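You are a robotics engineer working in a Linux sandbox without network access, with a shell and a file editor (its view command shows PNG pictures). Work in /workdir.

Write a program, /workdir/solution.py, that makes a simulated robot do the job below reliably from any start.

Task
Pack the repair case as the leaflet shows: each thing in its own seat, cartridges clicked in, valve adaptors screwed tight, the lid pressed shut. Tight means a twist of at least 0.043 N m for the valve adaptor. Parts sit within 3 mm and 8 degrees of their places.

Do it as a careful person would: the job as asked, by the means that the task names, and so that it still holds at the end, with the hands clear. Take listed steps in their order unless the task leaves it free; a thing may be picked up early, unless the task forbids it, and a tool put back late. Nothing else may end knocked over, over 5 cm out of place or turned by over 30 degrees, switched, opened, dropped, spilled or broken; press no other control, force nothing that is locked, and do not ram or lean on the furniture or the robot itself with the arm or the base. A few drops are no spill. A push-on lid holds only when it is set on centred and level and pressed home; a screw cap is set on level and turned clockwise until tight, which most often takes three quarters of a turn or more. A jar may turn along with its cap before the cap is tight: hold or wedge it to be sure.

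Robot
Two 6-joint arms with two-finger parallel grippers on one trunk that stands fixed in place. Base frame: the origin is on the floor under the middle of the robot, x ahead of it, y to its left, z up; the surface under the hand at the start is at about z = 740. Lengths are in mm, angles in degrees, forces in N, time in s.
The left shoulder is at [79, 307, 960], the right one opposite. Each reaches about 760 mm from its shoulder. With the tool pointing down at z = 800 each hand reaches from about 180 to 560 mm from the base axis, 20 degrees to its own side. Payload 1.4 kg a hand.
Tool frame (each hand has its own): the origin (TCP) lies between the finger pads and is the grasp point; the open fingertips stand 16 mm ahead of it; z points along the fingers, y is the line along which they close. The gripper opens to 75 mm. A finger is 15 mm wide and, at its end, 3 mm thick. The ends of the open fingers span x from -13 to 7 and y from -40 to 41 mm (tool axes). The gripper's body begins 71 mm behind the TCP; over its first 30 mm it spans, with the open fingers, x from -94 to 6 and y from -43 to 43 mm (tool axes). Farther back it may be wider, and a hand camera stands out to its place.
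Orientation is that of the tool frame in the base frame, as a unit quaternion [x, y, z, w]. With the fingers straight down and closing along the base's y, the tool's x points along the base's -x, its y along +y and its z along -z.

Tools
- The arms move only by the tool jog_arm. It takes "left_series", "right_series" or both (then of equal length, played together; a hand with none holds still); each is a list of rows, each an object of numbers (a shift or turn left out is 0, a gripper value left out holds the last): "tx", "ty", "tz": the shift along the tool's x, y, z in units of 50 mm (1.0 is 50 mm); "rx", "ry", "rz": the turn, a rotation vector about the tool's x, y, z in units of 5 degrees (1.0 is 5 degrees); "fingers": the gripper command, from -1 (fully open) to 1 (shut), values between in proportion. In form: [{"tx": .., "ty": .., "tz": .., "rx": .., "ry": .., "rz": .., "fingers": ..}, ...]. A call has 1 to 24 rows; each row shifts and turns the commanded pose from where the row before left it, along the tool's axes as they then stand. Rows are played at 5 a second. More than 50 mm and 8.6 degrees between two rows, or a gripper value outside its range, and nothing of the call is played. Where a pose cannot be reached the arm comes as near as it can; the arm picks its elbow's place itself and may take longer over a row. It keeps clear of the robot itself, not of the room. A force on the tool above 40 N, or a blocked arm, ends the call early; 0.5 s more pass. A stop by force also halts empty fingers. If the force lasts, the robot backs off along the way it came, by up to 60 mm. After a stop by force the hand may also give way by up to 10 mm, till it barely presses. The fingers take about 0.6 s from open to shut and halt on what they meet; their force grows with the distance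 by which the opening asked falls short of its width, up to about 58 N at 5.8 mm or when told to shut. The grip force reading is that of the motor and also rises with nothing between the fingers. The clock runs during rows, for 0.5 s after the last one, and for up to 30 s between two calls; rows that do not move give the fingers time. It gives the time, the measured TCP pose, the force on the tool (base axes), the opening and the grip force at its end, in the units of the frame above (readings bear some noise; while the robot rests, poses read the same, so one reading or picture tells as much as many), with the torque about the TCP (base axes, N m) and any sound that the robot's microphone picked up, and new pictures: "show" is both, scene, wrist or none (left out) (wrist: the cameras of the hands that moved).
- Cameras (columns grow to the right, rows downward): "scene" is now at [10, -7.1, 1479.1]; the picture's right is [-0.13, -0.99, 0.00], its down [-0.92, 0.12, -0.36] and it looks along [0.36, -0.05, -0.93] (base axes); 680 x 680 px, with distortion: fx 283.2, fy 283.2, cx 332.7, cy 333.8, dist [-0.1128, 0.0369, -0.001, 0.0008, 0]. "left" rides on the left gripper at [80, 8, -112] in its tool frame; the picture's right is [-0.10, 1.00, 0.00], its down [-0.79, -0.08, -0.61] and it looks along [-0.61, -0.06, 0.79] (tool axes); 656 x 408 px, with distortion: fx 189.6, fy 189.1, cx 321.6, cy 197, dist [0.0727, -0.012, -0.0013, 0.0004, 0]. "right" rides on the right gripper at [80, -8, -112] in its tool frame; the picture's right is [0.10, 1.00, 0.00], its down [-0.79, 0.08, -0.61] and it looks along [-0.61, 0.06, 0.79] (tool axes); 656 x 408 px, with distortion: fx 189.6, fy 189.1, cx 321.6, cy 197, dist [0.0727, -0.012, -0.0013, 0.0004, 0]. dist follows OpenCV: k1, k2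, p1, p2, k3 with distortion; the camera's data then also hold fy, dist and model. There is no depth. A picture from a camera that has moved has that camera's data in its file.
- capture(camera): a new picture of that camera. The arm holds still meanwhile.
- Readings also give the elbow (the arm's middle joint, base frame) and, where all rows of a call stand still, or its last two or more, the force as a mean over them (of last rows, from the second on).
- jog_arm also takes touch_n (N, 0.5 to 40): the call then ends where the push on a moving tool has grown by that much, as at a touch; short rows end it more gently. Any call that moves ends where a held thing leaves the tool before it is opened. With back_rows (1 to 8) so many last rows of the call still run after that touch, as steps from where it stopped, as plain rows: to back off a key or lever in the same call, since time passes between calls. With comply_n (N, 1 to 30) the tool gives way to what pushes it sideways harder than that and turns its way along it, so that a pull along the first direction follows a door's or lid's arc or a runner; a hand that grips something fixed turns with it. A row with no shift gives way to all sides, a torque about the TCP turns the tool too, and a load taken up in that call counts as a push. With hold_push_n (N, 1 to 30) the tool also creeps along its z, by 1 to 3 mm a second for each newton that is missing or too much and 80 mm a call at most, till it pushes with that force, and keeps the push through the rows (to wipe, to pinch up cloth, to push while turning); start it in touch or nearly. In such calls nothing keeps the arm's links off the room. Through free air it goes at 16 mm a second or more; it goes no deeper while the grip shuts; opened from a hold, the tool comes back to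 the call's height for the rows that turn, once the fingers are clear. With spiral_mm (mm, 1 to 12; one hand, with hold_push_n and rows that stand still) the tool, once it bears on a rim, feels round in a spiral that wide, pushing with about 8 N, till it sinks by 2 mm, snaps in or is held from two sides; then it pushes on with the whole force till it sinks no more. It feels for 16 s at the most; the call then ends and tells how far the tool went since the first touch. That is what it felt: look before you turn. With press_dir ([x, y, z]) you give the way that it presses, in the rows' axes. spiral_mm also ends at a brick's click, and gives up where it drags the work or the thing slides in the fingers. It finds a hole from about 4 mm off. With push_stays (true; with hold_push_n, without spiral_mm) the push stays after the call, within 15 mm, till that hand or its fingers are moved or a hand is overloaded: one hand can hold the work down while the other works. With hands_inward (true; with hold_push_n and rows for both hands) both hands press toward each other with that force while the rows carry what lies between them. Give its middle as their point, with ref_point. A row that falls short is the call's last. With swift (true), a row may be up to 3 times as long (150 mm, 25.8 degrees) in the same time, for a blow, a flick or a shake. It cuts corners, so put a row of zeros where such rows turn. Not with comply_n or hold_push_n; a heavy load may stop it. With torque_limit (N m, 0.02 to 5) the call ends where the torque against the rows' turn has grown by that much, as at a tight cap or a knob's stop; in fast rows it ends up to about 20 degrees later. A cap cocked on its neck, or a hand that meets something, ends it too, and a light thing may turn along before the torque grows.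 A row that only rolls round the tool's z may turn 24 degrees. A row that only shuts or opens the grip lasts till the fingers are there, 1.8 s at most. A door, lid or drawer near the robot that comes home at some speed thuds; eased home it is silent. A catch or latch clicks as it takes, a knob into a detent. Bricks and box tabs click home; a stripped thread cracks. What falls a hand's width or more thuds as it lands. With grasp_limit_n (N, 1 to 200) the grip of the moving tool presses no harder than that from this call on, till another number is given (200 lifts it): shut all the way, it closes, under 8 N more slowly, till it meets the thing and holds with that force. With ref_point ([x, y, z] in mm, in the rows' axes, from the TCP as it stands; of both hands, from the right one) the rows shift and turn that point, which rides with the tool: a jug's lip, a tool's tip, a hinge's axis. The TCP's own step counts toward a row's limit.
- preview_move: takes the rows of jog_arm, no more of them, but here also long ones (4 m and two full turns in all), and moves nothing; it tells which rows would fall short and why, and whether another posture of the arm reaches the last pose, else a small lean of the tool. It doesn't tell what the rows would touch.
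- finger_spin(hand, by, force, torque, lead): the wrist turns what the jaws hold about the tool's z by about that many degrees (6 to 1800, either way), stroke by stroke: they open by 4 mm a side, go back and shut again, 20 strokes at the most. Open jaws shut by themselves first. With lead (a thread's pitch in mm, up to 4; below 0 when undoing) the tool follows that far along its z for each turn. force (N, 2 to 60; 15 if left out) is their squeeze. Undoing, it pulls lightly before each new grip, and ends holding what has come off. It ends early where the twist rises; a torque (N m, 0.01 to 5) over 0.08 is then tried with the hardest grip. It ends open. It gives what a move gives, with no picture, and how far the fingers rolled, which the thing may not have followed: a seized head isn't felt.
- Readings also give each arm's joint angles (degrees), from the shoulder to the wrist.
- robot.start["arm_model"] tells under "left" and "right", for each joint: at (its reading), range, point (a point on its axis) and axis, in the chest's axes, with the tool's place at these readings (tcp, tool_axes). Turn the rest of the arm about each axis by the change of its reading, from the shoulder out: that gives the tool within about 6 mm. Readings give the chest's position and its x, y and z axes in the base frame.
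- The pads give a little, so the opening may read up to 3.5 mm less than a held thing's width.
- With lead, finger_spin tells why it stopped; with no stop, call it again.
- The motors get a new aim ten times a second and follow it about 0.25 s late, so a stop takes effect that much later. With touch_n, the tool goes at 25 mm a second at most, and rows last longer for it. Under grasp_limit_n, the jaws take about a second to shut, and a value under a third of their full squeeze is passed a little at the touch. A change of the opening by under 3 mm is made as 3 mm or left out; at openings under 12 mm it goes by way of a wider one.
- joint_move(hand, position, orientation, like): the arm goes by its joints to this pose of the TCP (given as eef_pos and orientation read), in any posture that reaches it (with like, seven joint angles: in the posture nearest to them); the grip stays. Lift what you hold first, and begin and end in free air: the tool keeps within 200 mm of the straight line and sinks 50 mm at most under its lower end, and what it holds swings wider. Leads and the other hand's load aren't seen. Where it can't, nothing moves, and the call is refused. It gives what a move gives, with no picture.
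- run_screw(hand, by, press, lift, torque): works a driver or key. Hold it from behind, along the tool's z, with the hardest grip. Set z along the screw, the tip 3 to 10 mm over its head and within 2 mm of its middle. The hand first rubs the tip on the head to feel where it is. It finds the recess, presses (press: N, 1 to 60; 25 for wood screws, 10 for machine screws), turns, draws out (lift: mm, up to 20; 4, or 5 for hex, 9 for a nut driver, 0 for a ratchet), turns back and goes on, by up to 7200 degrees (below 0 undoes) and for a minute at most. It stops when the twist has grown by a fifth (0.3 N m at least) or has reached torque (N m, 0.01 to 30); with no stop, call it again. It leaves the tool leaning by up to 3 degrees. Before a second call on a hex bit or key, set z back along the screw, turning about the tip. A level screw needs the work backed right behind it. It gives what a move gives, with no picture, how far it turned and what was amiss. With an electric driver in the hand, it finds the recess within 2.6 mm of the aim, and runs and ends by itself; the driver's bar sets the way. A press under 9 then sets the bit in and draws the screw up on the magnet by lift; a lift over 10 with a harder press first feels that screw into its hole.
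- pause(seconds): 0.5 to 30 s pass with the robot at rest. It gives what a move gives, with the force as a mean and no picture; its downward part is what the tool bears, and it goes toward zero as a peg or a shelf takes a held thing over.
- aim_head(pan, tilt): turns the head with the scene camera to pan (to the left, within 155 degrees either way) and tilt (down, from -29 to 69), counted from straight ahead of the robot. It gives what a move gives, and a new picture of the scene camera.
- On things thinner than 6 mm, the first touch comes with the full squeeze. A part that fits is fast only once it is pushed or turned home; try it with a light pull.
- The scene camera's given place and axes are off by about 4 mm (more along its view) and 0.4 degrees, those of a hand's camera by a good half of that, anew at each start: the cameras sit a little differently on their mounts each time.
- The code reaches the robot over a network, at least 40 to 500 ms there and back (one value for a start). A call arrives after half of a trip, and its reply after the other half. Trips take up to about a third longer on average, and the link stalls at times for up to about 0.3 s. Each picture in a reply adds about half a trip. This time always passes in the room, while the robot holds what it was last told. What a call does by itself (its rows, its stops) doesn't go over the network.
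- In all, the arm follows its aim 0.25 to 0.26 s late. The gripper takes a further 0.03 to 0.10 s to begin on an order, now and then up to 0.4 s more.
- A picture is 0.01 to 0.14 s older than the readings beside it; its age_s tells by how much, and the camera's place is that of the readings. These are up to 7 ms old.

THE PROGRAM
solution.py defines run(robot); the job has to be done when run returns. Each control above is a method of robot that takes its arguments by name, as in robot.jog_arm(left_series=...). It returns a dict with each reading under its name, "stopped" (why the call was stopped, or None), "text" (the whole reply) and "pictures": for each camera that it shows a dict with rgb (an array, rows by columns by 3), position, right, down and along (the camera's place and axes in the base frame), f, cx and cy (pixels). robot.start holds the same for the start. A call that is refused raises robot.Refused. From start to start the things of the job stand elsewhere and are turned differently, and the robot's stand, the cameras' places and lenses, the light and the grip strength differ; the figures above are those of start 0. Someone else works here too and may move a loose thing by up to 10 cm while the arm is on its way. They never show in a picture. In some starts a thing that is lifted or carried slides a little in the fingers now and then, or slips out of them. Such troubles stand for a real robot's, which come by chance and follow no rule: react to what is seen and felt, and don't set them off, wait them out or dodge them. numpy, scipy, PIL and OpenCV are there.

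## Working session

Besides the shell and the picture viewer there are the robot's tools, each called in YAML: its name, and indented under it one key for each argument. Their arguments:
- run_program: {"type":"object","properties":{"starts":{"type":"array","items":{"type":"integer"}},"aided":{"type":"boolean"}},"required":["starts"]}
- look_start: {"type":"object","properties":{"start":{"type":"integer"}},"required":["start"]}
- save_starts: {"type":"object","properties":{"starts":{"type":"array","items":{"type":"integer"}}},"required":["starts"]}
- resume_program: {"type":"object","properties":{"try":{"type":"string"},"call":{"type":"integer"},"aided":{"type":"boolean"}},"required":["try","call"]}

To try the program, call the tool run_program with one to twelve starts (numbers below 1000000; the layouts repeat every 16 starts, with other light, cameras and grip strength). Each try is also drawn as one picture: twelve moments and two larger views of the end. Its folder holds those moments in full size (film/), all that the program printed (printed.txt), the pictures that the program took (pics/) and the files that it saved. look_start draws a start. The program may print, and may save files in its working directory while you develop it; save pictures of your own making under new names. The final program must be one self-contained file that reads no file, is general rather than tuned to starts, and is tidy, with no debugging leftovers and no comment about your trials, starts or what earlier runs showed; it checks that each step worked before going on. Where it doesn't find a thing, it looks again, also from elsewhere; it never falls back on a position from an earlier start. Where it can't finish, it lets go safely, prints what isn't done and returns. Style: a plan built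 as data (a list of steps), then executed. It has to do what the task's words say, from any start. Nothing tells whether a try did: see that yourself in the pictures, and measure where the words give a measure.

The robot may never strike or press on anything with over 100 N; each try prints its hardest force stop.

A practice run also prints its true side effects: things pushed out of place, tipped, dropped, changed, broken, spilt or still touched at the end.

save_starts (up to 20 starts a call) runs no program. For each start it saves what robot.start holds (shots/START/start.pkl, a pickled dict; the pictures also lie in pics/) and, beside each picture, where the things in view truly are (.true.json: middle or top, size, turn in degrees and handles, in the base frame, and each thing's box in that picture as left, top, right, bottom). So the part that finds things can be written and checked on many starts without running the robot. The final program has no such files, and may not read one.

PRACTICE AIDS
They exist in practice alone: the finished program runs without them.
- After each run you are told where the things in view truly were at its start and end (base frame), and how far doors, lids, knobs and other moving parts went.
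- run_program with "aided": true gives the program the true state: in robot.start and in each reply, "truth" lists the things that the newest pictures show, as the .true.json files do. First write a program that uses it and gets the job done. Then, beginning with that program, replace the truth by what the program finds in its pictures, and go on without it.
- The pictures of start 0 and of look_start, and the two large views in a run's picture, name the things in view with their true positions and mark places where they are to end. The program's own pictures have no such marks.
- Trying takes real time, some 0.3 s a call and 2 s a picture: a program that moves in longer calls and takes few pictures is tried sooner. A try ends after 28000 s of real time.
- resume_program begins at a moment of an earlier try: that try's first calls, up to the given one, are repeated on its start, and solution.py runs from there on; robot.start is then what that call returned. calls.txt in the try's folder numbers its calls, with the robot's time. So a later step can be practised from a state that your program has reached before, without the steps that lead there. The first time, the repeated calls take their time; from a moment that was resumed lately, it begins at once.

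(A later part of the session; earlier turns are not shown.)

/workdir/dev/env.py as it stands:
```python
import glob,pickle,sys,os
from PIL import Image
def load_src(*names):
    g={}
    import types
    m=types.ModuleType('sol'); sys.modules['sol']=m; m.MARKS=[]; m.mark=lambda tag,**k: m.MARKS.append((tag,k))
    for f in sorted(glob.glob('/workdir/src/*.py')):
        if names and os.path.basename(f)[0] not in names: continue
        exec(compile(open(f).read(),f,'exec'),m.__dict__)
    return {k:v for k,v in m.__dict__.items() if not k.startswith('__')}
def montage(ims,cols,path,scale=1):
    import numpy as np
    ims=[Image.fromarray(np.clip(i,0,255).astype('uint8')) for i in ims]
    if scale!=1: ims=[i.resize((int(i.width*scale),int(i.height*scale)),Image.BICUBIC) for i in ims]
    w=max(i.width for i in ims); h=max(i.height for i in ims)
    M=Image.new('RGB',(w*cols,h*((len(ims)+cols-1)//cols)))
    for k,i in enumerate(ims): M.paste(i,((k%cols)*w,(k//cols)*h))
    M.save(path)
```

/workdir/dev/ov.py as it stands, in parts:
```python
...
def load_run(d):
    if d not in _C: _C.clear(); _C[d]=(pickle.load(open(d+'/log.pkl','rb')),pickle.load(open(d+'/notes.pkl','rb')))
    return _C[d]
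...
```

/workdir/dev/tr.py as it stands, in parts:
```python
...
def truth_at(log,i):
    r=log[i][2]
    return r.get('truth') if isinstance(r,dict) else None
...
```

```bash
cd /workdir && cat src/e_match.py src/j_calibrate.py; cat dev/yrun.py dev/y8.py dev/wrap.py dev/ed.py; ls start0/pics v | head -80
```

```text
# ---------------------------------------------------------------- matching drawings to pictures

TONES = np.array([[0.33, 0.34, 0.33], [0.6, -0.6, 0], [0.3, 0.3, -0.6]], np.float32)


def band(rgb, weight, blur):
    """The detail of an image at one scale, as brightness and two colour differences, with shade taken out."""
    fine, wide = (smoothed(rgb, weight, sigma) @ TONES.T for sigma in (blur, 2.5 * blur + 2))
    return (fine - wide) / (np.maximum(wide[..., :1], 0) + 14)


@dataclass
class Match:
    view: np.ndarray
    score: float = 0.0
    count: int = 0
    information: np.ndarray = field(default_factory=lambda: np.zeros((6, 6)))


def compare(picture, paint, view, blur):
    """The drawn and the real detail round a thing, or None where too little of it shows."""
    drawing = paint(picture, view, int(8 + 4 * blur))
    if drawing is None or min(drawing.cover.shape) < 8:
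        return None
    weight = (~picture.hidden[drawing.window]).astype(np.float32)
    want = band(cv2.GaussianBlur(drawing.colour, (0, 0), 0.8), weight, blur)
    glare = np.asarray(drawing.glare)[..., None]
    real = band(np.where(glare, drawing.colour, picture.rgb[drawing.window]), weight, blur)
    usable = (grown(1 - weight, 1 + int(blur)) == 0) & (grown(drawing.cover, 1 + int(blur)) > 0)
    return (drawing, want, real, usable) if usable.sum() > 25 else None


def slide(picture, paint, view, blur, reach):
    """Turn the line of sight by up to `reach` pixels, to where the drawing fits the picture best."""
    found = compare(picture, paint, view, blur)
    if found is None:
        return view
    drawing, want, _, usable = found
    visible = (~picture.hidden).astype(np.float32)
    whole = band(picture.rgb, visible, blur) * visible[..., None]
    rows, columns = drawing.window
    area = cv2.copyMakeBorder(whole, *[reach] * 4, cv2.BORDER_CONSTANT)
    area = area[rows.start:rows.stop + 2 * reach, columns.start:columns.stop + 2 * reach]
    overlap = cv2.matchTemplate(area, want * usable[..., None], cv2.TM_CCORR)
    energy = cv2.matchTemplate((area ** 2).sum(2), usable.astype(np.float32), cv2.TM_CCORR)
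    best = np.array(cv2.minMaxLoc(overlap / np.sqrt(energy + 0.3 * (want[usable] ** 2).sum()))[3]) - reach
    middle = np.argwhere(usable).mean(0)[::-1] + [columns.start, rows.start]
    before, after = (ray / norm(ray) for ray in picture.rays([middle, middle + best]))
    return pose(turn=cv2.Rodrigues(np.cross(before, after))[0]) @ view


def match(picture, paint, view, spread, blurs, anchor=None):
    """Move a thing's pose in the camera's frame till its drawing lies on the picture.

    `spread` holds how far it may stray from `anchor` in each of its own six freedoms.
    """
    anchor = view if anchor is None else anchor
    prior = np.diag(1 / np.asarray(spread, float) ** 2)
    nudges = [from_six(0.01 * unit) for unit in np.eye(6)]
    result = Match(view)
    for blur in blurs:
        found = compare(picture, paint, view, blur)
        if found is None:
            return Match(view)
        drawing, want, real, usable = found
        slope = np.stack(np.gradient(want, axis=(1, 0)), -1)
        strength = np.sqrt((slope ** 2).sum((2, 3)))
        depth = np.where(drawing.depth > 0, drawing.depth, grown(drawing.depth, 4))
        chosen = np.argwhere(usable & (depth > 0) & (strength > 0.12 * np.percentile(strength[usable], 95)))
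        if len(chosen) < 20:
            return Match(view)
        stride = 1 + len(chosen) // 9000
        rows, columns = chosen[::stride].T
        corner = np.array([drawing.window[1].start, drawing.window[0].start])
        points = carry(inverse(view), picture.rays(np.stack([columns, rows], 1) + corner) * depth[rows, columns, None])
        here = picture.pixels(carry(view, points))
        motion = np.stack([picture.pixels(carry(view @ nudge, points)) - here for nudge in nudges], -1) / 0.01
        jacobian = slope[rows, columns] @ motion
        wanted = want[rows, columns]
        weight = np.ones((len(rows), 1))
        for _ in range(8):
            got = sample(real, picture.pixels(carry(view, points)) - corner)
            gain = math.sqrt((weight * got ** 2).sum() / (weight * wanted ** 2).sum() + 1e-9)
            error = got / gain - wanted
            size = (error ** 2).sum(1, keepdims=True)
            noise = np.median(size) + 1e-5
            weight = 1 / (1 + size / (4 * noise))
            weighted = (jacobian * weight[..., None]).reshape(-1, 6) * stride / (noise * (6 + 8 * blur ** 2))
            information = weighted.T @ jacobian.reshape(-1, 6)
            pull = weighted.T @ error.ravel() + prior @ to_six(inverse(anchor) @ view)
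            view = view @ from_six(-np.linalg.solve(information + prior, pull))
        score = (got * wanted).sum() / math.sqrt((got ** 2).sum() * (wanted ** 2).sum() + 1e-9)
        result = Match(view, float(score), len(chosen), information)
    return result


def measured(picture, mesh, guess, spread, blurs, axes=None, reach=0, backdrop=None):
    """The pose of a mesh that is near a guess, and how well it fits. `spread` counts along `axes`, from its middle."""
    corners = mesh.corners()
    middle = pose(carry(guess, (corners.min(0) + corners.max(0)) / 2), axes)
    paint = painter(mesh.moved(inverse(middle) @ guess), backdrop)
    anchor = picture.view_of(middle)
    found = match(picture, paint, slide(picture, paint, anchor, blurs[0], reach) if reach else anchor, spread, blurs, anchor)
    return picture.camera @ found.view @ inverse(middle) @ guess, found.score


def creases(picture):
    """Where the picture changes from row to row, whatever the colours on either side."""
    detail = band(picture.rgb, np.ones(picture.hidden.shape, np.float32), 0.7)
    strength = cv2.GaussianBlur(norm(np.gradient(detail, axis=0)), (5, 1), 1.2)
    strength = strength / (strength + 0.03)
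    return strength - cv2.GaussianBlur(strength, (1, 11), 0, sigmaY=2)


class Imprint:
    """How a held thing looked to the hand's camera, to tell later whether it has shifted in the fingers."""

    def __init__(self, picture, mesh):
        drawing = draw(picture, mesh.moved(inverse(picture.camera)), fine=1)
        area = np.zeros_like(picture.hidden)
        area[drawing.window] = grown(drawing.cover, 2) > 0
        area[:8], area[-8:] = False, False
        self.rows, self.columns = np.nonzero(area & ~picture.hidden)
        self.values = creases(picture)[self.rows, self.columns]

    def likeness(self, picture):
        """How well it fits a picture when it is shifted by -7 to 7 rows."""
        values = creases(picture)[self.rows + np.arange(-7, 8)[:, None], self.columns]
        return values @ self.values / (norm(values) * norm(self.values) + 1e-9)

    def fits(self, picture):
        likeness = self.likeness(picture)
        return likeness[7] > max(0.1, likeness.max() - 0.12)


# ---------------------------------------------------------------- where the hands truly are

def find_mount(arm):
    """Correct the place of the hand's camera by where it sees the open fingers."""
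    picture = arm.look(with_fingers=True)
    picture.hidden[238:] = True
    found = match(picture, painter(fingers_mesh(arm.opening), flat=True), inverse(arm.mount),
                  [4, 4, 4, 0.01, 0.01, 0.01], (2.5, 1.5, 1.0, 0.7))
    return inverse(found.view) if found.score > 0.6 else None


def viewpoints(arm, target, terrain, count):
    """Tool poses that look at a point from postures as unlike as can be."""
    yaw, tilt, roll, aside, distance = np.array(list(itertools.product(
        range(-135, 136, 15), (-25, -10, 5, 20, 35), (-25, 0, 25), (-22, 0, 22), (240, 300, 380)))).T
    turns = turn_z(yaw) @ turn_y(-tilt) @ turn_x(roll) @ DOWN
    eyes = turns @ arm.mount @ turn_x(10) @ turn_y(aside) @ shift(z=distance)
    tools = pose(target - eyes[:, :3, 3]) @ turns
    joints = arm.solve(tools)
    fit = (joint_room(joints) > 8) & (-eyes[:, 2, 2] > 0.6) & (tools[:, 0, 3] > 260) & (tools[:, 2, 3] < 1020)
    fit[fit] = terrain.room(carry(tools[fit], np.vstack([BODY_SPOTS, finger_spots(FULL_OPENING)]))) > 50
    if not fit.any():
        return []
    tools, joints, cost = tools[fit], joints[fit], (np.abs(aside) + np.abs(roll) + np.abs(distance - 300) / 4)[fit]
    chosen = [np.argmin(cost + np.abs(joints[:, 5]) / 2)]
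    while len(chosen) < count:
        apart = norm((joints[:, None] - joints[chosen]) * [1, 1, 1, 1, 1.3, 0.5]).min(1)
        chosen.append(np.argmax(apart - 0.3 * cost))
    return list(tools[chosen])


def fit_play(arm, sightings):
    """The play of the joints, from views of one thing at nearly one posture, reached from either side."""
    def misses(play):
        places = np.array([arm.tool_at(angles - way * play / 2) @ arm.mount @ view for angles, way, view in sightings])
        apart = to_six(inverse(places[:-1]) @ places[1:]) / [0.15, 0.15, 0.15, 0.04, 0.04, 0.04]
        return np.append(apart, (play - USUAL_PLAY) / (0.8 * USUAL_PLAY + 0.001))

    return np.clip(least_squares(misses, USUAL_PLAY, loss="soft_l1").x, 0, 0.8) * (USUAL_PLAY > 0)


def fit_arms(arms, sightings, mounts, case):
    """Give the arms the offsets, chest and camera mounts that agree best with their views of the case.

    Returns the case's pose.
    """
    def apply(values):
        chest = shift(z=960) @ from_six(values[3:9]) @ shift(z=-960)
        for arm, own in zip(arms, values[9:].reshape(2, 12)):
            arm.chest, arm.frame, arm.offsets, arm.mount = chest, chest, own[:6], mounts[arm] @ from_six(own[6:])
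        return case @ shift(values[0], values[1]) @ turn_z(values[2])

    def misses(scaled):
        place = apply(scaled * spread)
        seen = np.array([arm.tool_at(angles + arm.offsets) @ arm.mount @ view for arm, angles, view in sightings])
        return np.concatenate([(to_six(inverse(place) @ seen) / [1.4, 1.4, 1.0, 0.25, 0.25, 0.3]).ravel(), scaled])

    spread = np.array([4, 4, 0.7] + [3, 3, 3, 1, 1, 1.5] + 2 * ([2.0] * 6 + [0.3, 0.3, 1.0, 0.25, 0.25, 0.25]))
    return apply(least_squares(misses, np.zeros(len(spread)), loss="soft_l1", f_scale=2.5).x * spread)




# ================= dev: go on after failed steps
import traceback as _tb2
ONLY = None
def run(robot):
    packer = Packer(robot)
    for step in PLAN:
        if ONLY and not any(w in step.text for w in ONLY): continue
        try:
            ok = packer.carry_out(step)
            if not ok:
                print('FAILED', step.text); packer.recover(step)
        except Exception:
            print('CRASH', step.text, _tb2.format_exc()[-700:])
            try: packer.recover(step)
            except Exception: print('CRASH2', _tb2.format_exc()[-400:])
        mark('state', things=np.array([[list(KINDS).index(t.kind.name), *t.centre, t.seat is not None] for t in packer.bench.things]).reshape(-1, 5), case=packer.bench.case)
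ONLY = ['look', 'bring', 'yellow', 'adaptor', 'cell 2', 'pot', 'lid', 'clear']
ATTEMPTS = 3
_st = Hands.screw_tight
_n = [0]
def _screw(self, thing):
    _n[0] += 1
    return _st(self, thing, 40 if _n[0] == 1 else 15)
Hands.screw_tight = _screw


# ================= dev wrapper
import pickle as _pk, time as _tm, traceback as _tb
def _small(r):
    if not r.get('pictures'): return r
    return {**r,'pictures':{n:{**d,'rgb':cv2.imencode('.jpg',np.ascontiguousarray(np.asarray(d['rgb'])[...,2::-1]),[cv2.IMWRITE_JPEG_QUALITY,90,cv2.IMWRITE_JPEG_SAMPLING_FACTOR,cv2.IMWRITE_JPEG_SAMPLING_FACTOR_444])[1].tobytes()} for n,d in r['pictures'].items()}}
class _Log:
    def __init__(s,r): s._r=r; s.start=r.start; s.Refused=r.Refused; s.log=[('start',{},r.start)]; s.tag=''
    def __getattr__(s,name):
        def f(**k):
            try: out=getattr(s._r,name)(**k)
            except s.Refused as e: s.log.append((name,k,str(e))); raise
            s.log.append((name,k,_small(out))); return out
        return f
NOTES=[]
def mark(tag,**k): NOTES.append((tag,len(_ROBOT.log)-1,k))
_run=run
def run(robot):
    global _ROBOT
    _ROBOT=_Log(robot); t=_tm.time()
    try: _run(_ROBOT)
    except Exception: print(_tb.format_exc()[-1500:])
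    finally:
        _pk.dump(_ROBOT.log,open('log.pkl','wb')); _pk.dump(NOTES,open('notes.pkl','wb')); print('real',round(_tm.time()-t),'cpu',round(_tm.process_time()))
def edit(f,*pairs):
    f=f if f[0]=='/' else '/workdir/src/'+f
    s=open(f).read()
    for a,b in pairs:
        if isinstance(a,tuple):
            i=s.index(a[0]); j=s.index(a[1],i) if a[1] else len(s); s=s[:i]+b+s[j:]
        else:
            assert s.count(a)==1,(f,a,s.count(a)); s=s.replace(a,b)
    open(f,'w').write(s)
start0/pics:
000_left.json
000_left.png
000_right.json
000_right.png
000_scene.json
000_scene.png

v:
a.png
an6.png
b.png
j4.png
lay.png
lay2.png
ov.png
ov0.png
ov1.png
ov2.png
ov3.png
p.png
p_019_start0.png
p_019_start2.png
p_019_start4.png
```

```bash
cd /workdir && ls runs | tail -8; ls runs/019_start0; grep -il "crack\|strip" runs/*/printed.txt runs/*/calls.txt 2>/dev/null | head; cat dev/show.py; cat dev/tr.py; cd dev; python3 show.py ../runs/019_start0 twist | head -70 | cut -c1-220
```

```text
018_start10
018_start13
018_start3
018_start7
019_start0
019_start2
019_start4
019_start5
calls.txt
film
film.png
log.pkl
notes.pkl
pics
printed.txt
solution.py
from env import *
import numpy as np
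np.set_printoptions(linewidth=220,suppress=True,precision=1)
globals().update(load_src('a'))
def f(b): return ' '.join(f'{x:.1f}'.replace('0.','.') if abs(x)<1 else f'{x:.1f}' if abs(x)<20 else f'{x:.0f}' for x in np.ravel(b))
def lines(d):
    for t,i,k in pickle.load(open(d+'/notes.pkl','rb')):
        if t in('find','lidview','seek','play','state') and '-f' not in sys.argv: continue
        if t in('load','thing'): e=k['found']@inverse(k['guess']); c=k['guess'][:3,3]; s=f"{t}{i} {k['score']:.2f} [{f(np.r_[carry(e,c)-c,to_six(e)[3:]])}]"
        elif t=='done': s=f'done{i}'
        elif t=='held': L=k['likeness']; s=f"held{i} {L[7]:.2f}"+(f"/{L.max():.2f}@{L.argmax()-7}" if L.argmax()!=7 else '')
        elif t=='case':
            if k['score']>.7 and '-v' not in sys.argv: continue
            s=f"case{i} {k['score']:.2f} [{f(k['change'])}]"
        else: s=f"{t}{i} "+' '.join((f'{a}={b}' if isinstance(b,(str,list)) else a*bool(b) if isinstance(b,(bool,np.bool_)) else f'{a}={f(b)}') for a,b in k.items() if not(isinstance(b,np.ndarray) and b.ndim>1) and a!='sways')
        yield t,' '.join(s.split())
if __name__=='__main__':
    W=[w for w in sys.argv[2:] if w[0]!='-']; on=not W
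    for t,s in lines(sys.argv[1]):
        if t=='begin': on=not W or any(w in s for w in W)
        if on: print(('\n' if t=='begin' else '')+s,end=' | ')
    print()
from ov import *
def truth_at(log,i):
    r=log[i][2]
    return r.get('truth') if isinstance(r,dict) else None
if __name__=='__main__':
    log,notes=load_run(sys.argv[1])
    for i in map(int,sys.argv[2:]):
        T=truth_at(log,i); print(i,[t for t in T if 'lever' in t['name'] or 'case' in t['name']] if T else None)
```

```bash
cd /workdir/dev; python3 - <<'E'
from tr import *
import re
for s in (0,2,4,5):
    log,notes=load_run(f'../runs/019_start{s}')
    print('start',s,len(log))
    out=[]
    for t,i,k in notes:
        if t=='twist':
            T=truth_at(log,i) or []
            z=[x['centre'][2] for x in T if 'adaptor' in x['name'] and x['centre'][2]>755]
            out.append(f"{i}:{k['by']:.0f}/{k['case_turn']:.1f}/{z}{k['heard'] or ''}")
        if t in('begin',) and 'adaptor' in k['kind']: out.append('\n'+k['kind'])
    print(' '.join(out)[:1500])
    print(set(m for n,a,r in log if isinstance(r,dict) for m in re.findall(r'heard[^\n]*',r.get('text',''))))
E
tail -5 ../runs/019_start0/printed.txt
```

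```text
start 0 1285

screw on valve adaptor 1 586:-30/0.2/[] 588:-30/-0.1/[] 590:-30/-0.0/[] 592:-30/0.3/[] 594:-30/0.0/[] 596:-30/-0.1/[] 598:-15/-0.0/[] 610:-30/0.1/[] 612:-30/0.1/[] 614:-30/0.0/[] 616:-30/0.0/[] 618:-30/0.1/[] 620:-30/0.1/[] 622:-30/-0.2/[] 624:-15/-0.0/[] 637:-30/-0.0/[] 639:-30/0.2/[] 641:-30/-0.2/[] 643:-30/-0.1/[] 645:-30/0.0/[] 647:-30/0.1/[] 649:-30/-0.1/[] 651:-15/-0.1/[] 664:-30/0.2/[] 666:-30/0.1/[] 668:-30/0.0/[] 670:-30/-0.1/[] 672:-30/0.3/[] 674:-30/0.0/[] 676:-30/-0.0/[] 678:-15/-0.1/[] 691:-30/0.1/[] 693:-30/0.0/[] 695:-30/-0.1/[] 697:-30/0.2/[] 699:-30/0.3/[] 701:-30/0.1/[] 703:-30/-0.0/[] 705:-15/0.0/[] 718:-30/0.0/[] 720:-30/0.1/[] 722:-30/0.0/[] 724:-30/0.0/[] 726:-30/0.3/[] 728:-30/0.3/[] 730:-30/0.0/[] 732:-15/0.1/[] 745:-30/-0.1/[] 747:-30/0.0/[] 749:-30/-0.0/[] 751:-30/0.0/[] 753:-30/0.2/[] 755:-30/0.3/[] 757:-30/0.1/[] 759:-15/-0.0/[] 773:-30/0.1/[] 775:-30/0.2/[] 777:-30/-0.1/[] 779:-30/-0.0/[] 781:-30/0.5/[] 783:-30/0.3/[] 785:-30/0.4/[] 787:-15/0.3/[] 801:-30/0.3/[] 803:-30/0.2/[] 805:-30/0.0/[] 807:-30/0.7/[] 809:-30/0.7/[] 811:-30/1.7/[] 813:-30/0.5/[] 815:-15/0.2/[] 829:-30/0.5/[] 831:-30/0.1/[] 833:-30/0.3/[] 835:-30/0.3/[] 837:-30/2.0/[] 839:-30/1.3/[] 841:-30/0.3/[] 861:-30/0.3/[] 863:-30/-4.0/[] 865:-30/0.5/[] 911:-30/0.2/[760.0] 913:-30/-0.0/[760.0] 915:-30/0.0/[760.0] 917:-15/-0.0/[760.0] 931:-30/0.0/[760.0] 933:-30/0.1/[760.0] 935:-30/-0.2/[] 937:-30/-0.1/[] 939:-30/0.2/[760.0] 941:-30/0.1/[760.0] 943:-30/-0.1/[760.0] 945:-15/0.0/[760.0] 95
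set()
start 2 2195

screw on valve adaptor 1 645:-30/0.1/[] 647:-30/-0.2/[] 649:-30/0.0/[] 651:-30/-0.0/[] 653:-30/0.1/[] 655:-30/-0.0/[] 657:-15/0.1/[] 669:-30/0.1/[] 671:-30/-0.0/[] 673:-30/-0.1/[] 675:-30/-0.0/[] 677:-30/-0.1/[] 679:-30/0.1/[] 681:-30/-0.1/[] 683:-15/0.0/[] 695:-30/-0.0/[] 697:-30/-0.0/[] 699:-30/-0.1/[] 701:-30/-0.0/[] 703:-30/0.2/[] 705:-30/0.0/[] 707:-30/0.0/[] 709:-15/-0.0/[] 721:-30/0.1/[] 723:-30/-0.1/[] 725:-30/-0.1/[] 727:-30/-0.0/[] 729:-30/-0.1/[] 731:-30/0.0/[] 733:-30/0.1/[] 735:-15/0.0/[] 747:-30/0.1/[] 749:-30/-0.1/[] 751:-30/-0.2/[] 753:-30/0.1/[] 755:-30/-0.1/[] 757:-30/0.1/[] 759:-30/-0.0/[] 761:-15/0.1/[] 774:-30/0.1/[] 776:-30/-0.1/[] 778:-30/-0.2/[] 780:-30/-0.0/[] 782:-30/-0.1/[] 784:-30/0.0/[] 786:-30/0.1/[] 788:-15/-0.0/[] 802:-30/-0.2/[] 804:-30/-0.0/[] 806:-30/-0.0/[] 808:-30/0.1/[] 810:-30/0.0/[] 812:-30/-0.0/[] 814:-30/-0.0/[] 816:-15/0.0/[] 828:-30/-0.0/[] 830:-30/-0.0/[] 832:-30/-0.1/[] 834:-30/-0.1/[] 836:-30/0.2/[] 838:-30/-0.0/[] 840:-30/0.0/[] 842:-15/0.0/[] 855:-30/0.0/[] 857:-30/-0.0/[] 859:-30/-0.1/[] 861:-30/-0.0/[] 863:-30/0.0/[] 865:-30/0.0/[] 867:-30/0.1/[] 869:-15/-0.0/[] 882:-30/0.0/[] 884:-30/-0.1/[] 886:-30/-0.1/[] 888:-30/0.0/[] 890:-30/-0.2/[] 892:-30/0.1/[] 894:-30/-0.1/[] 896:-15/0.2/[] 911:-30/-0.1/[] 913:-30/0.0/[] 915:-30/-0.1/[] 917:-30/0.0/[] 919:-30/-0.0/[] 921:-30/0.1/[] 923:-30/0.0/[] 925:-15/0.1/[] 938:-30/-0.1/[] 940:-30/-0.0/[] 942:-30/-0.2/[] 944:-30/0.0/[] 946:-30/0.0/[] 948:-30/-0.0/[] 950:-30/0.3/[] 952:-15/0.1/[
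{'heard: snap'}
start 4 2309

screw on valve adaptor 1 852:-30/0.1/[] 854:-30/0.2/[] 856:-30/0.1/[] 858:-30/-0.1/[] 860:-30/0.1/[] 862:-30/-0.0/[] 864:-15/0.0/[] 877:-30/-0.0/[] 879:-30/0.0/[] 881:-30/0.0/[] 883:-30/0.0/[] 885:-30/-0.0/[] 887:-30/-0.1/[] 889:-30/0.0/[] 891:-15/0.1/[] 905:-30/-0.0/[] 907:-30/0.1/[] 909:-30/0.1/[] 911:-30/-0.1/[] 913:-30/-0.1/[] 915:-30/-0.0/[] 917:-30/-0.1/[] 919:-15/0.1/[] 936:-30/-0.0/[] 938:-30/-0.0/[] 940:-30/0.0/[] 942:-30/-0.0/[] 944:-30/-0.1/[] 946:-30/0.0/[] 948:-30/-0.1/[] 950:-15/0.1/[] 963:-30/0.4/[] 965:-30/-0.1/[] 967:-30/0.1/[] 969:-30/-0.1/[] 971:-30/0.0/[] 973:-30/0.0/[] 975:-30/-0.1/[] 977:-15/0.4/[] 997:-30/0.3/[] 999:-30/0.2/[] 1001:-30/0.1/[] 1003:-30/-0.0/[] 1005:-30/-0.0/[] 1007:-30/0.2/[] 1009:-30/-0.2/[] 1011:-15/0.3/[] 1031:-30/0.1/[] 1033:-30/0.2/[] 1035:-30/-0.1/[] 1037:-30/0.1/[] 1039:-30/-0.1/[] 1041:-30/0.0/[] 1043:-30/0.3/[] 1045:-15/0.6/[] 1065:-30/0.5/[] 1067:-30/0.3/[] 1069:-30/0.2/[] 1071:-30/0.1/[] 1073:-30/0.0/[] 1075:-30/0.1/[] 1077:-30/0.5/[] 1079:-15/1.1/[] 1099:-30/1.4/[] 1101:-30/-0.2/[] 1103:-30/0.3/[] 1105:-30/0.1/[] 1107:-30/0.6/[] 1109:-30/0.4/[] 1111:-30/1.4/[] 
screw on valve adaptor 2
set()
start 5 1671

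screw on valve adaptor 1 674:-30/0.1/[] 676:-30/-0.2/[] 678:-30/0.1/[] 680:-30/-0.1/[] 682:-30/0.1/[] 684:-30/0.1/[] 686:-15/-0.1/[] 713:-30/0.0/[] 715:-30/0.0/[] 717:-30/-0.1/[] 719:-30/0.2/[] 721:-30/0.3/[] 723:-30/-0.1/[] 725:-30/0.1/[] 727:-15/-0.1/[] 739:-30/0.2/[] 741:-30/-0.2/[] 743:-30/0.3/[] 745:-30/-0.1/[] 747:-30/0.0/[] 749:-30/0.1/[] 751:-30/0.1/[] 753:-15/-0.0/[] 766:-30/0.1/[] 768:-30/0.1/[] 770:-30/0.1/[] 772:-30/0.1/[] 774:-30/-0.1/[] 776:-30/0.1/[] 778:-30/0.2/[] 780:-15/-0.1/[] 793:-30/-0.1/[] 795:-30/0.3/[] 797:-30/0.1/[] 799:-30/-0.2/[] 801:-30/0.1/[] 803:-30/0.1/[] 805:-30/0.1/[] 807:-15/-0.1/[] 820:-30/0.0/[] 822:-30/0.1/[] 824:-30/0.1/[] 826:-30/-0.0/[] 828:-30/-0.1/[] 830:-30/0.1/[] 832:-30/0.1/[] 834:-15/-0.1/[] 849:-30/-0.0/[] 851:-30/0.2/[] 853:-30/0.0/[] 855:-30/0.0/[] 857:-30/0.4/[] 859:-30/0.4/[] 861:-30/0.1/[] 863:-15/0.0/[] 877:-30/-0.1/[] 879:-30/0.2/[] 881:-30/-0.0/[] 883:-30/0.1/[] 885:-30/0.9/[] 887:-30/0.2/[] 889:-30/0.2/[] 891:-15/-0.1/[] 905:-30/0.1/[] 907:-30/0.1/[] 909:-30/0.0/[] 911:-30/0.6/[] 913:-30/1.0/[] 915:-30/0.7/[] 917:-30/0.2/[] 919:-15/0.1/[] 933:-30/-0.1/[] 935:-30/0.8/[] 937:-30/-0.0/[] 939:-30/1.1/[] 941:-30/1.9/[] 943:-30/0.4/[] 945:-30/1.2/[] 947:-15/0.1/[] 961:-30/0.2/[] 963:-30/0.1/[] 965:-30/0.8/[] 967:-30/1.9/[] 
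screw on valve adaptor 2 1016:-30/0.1/[] 1018:-30/-0.1/[] 1020:-30/0.1/[] 1022:-30/0.4/[] 1024:-30/0.0/[] 1026:-30/0.1/[] 1028:-15/-0.1/[] 1042:-30/0.1/[] 1044:-30/0.0/[] 1046:-30/0.1/[] 1048:-30/-0.1/[] 1
set()
press on lid: the arm was stopped
press on lid: the arm was stopped
press on lid: the arm was stopped
FAILED press on lid
real 2307 cpu 336
```

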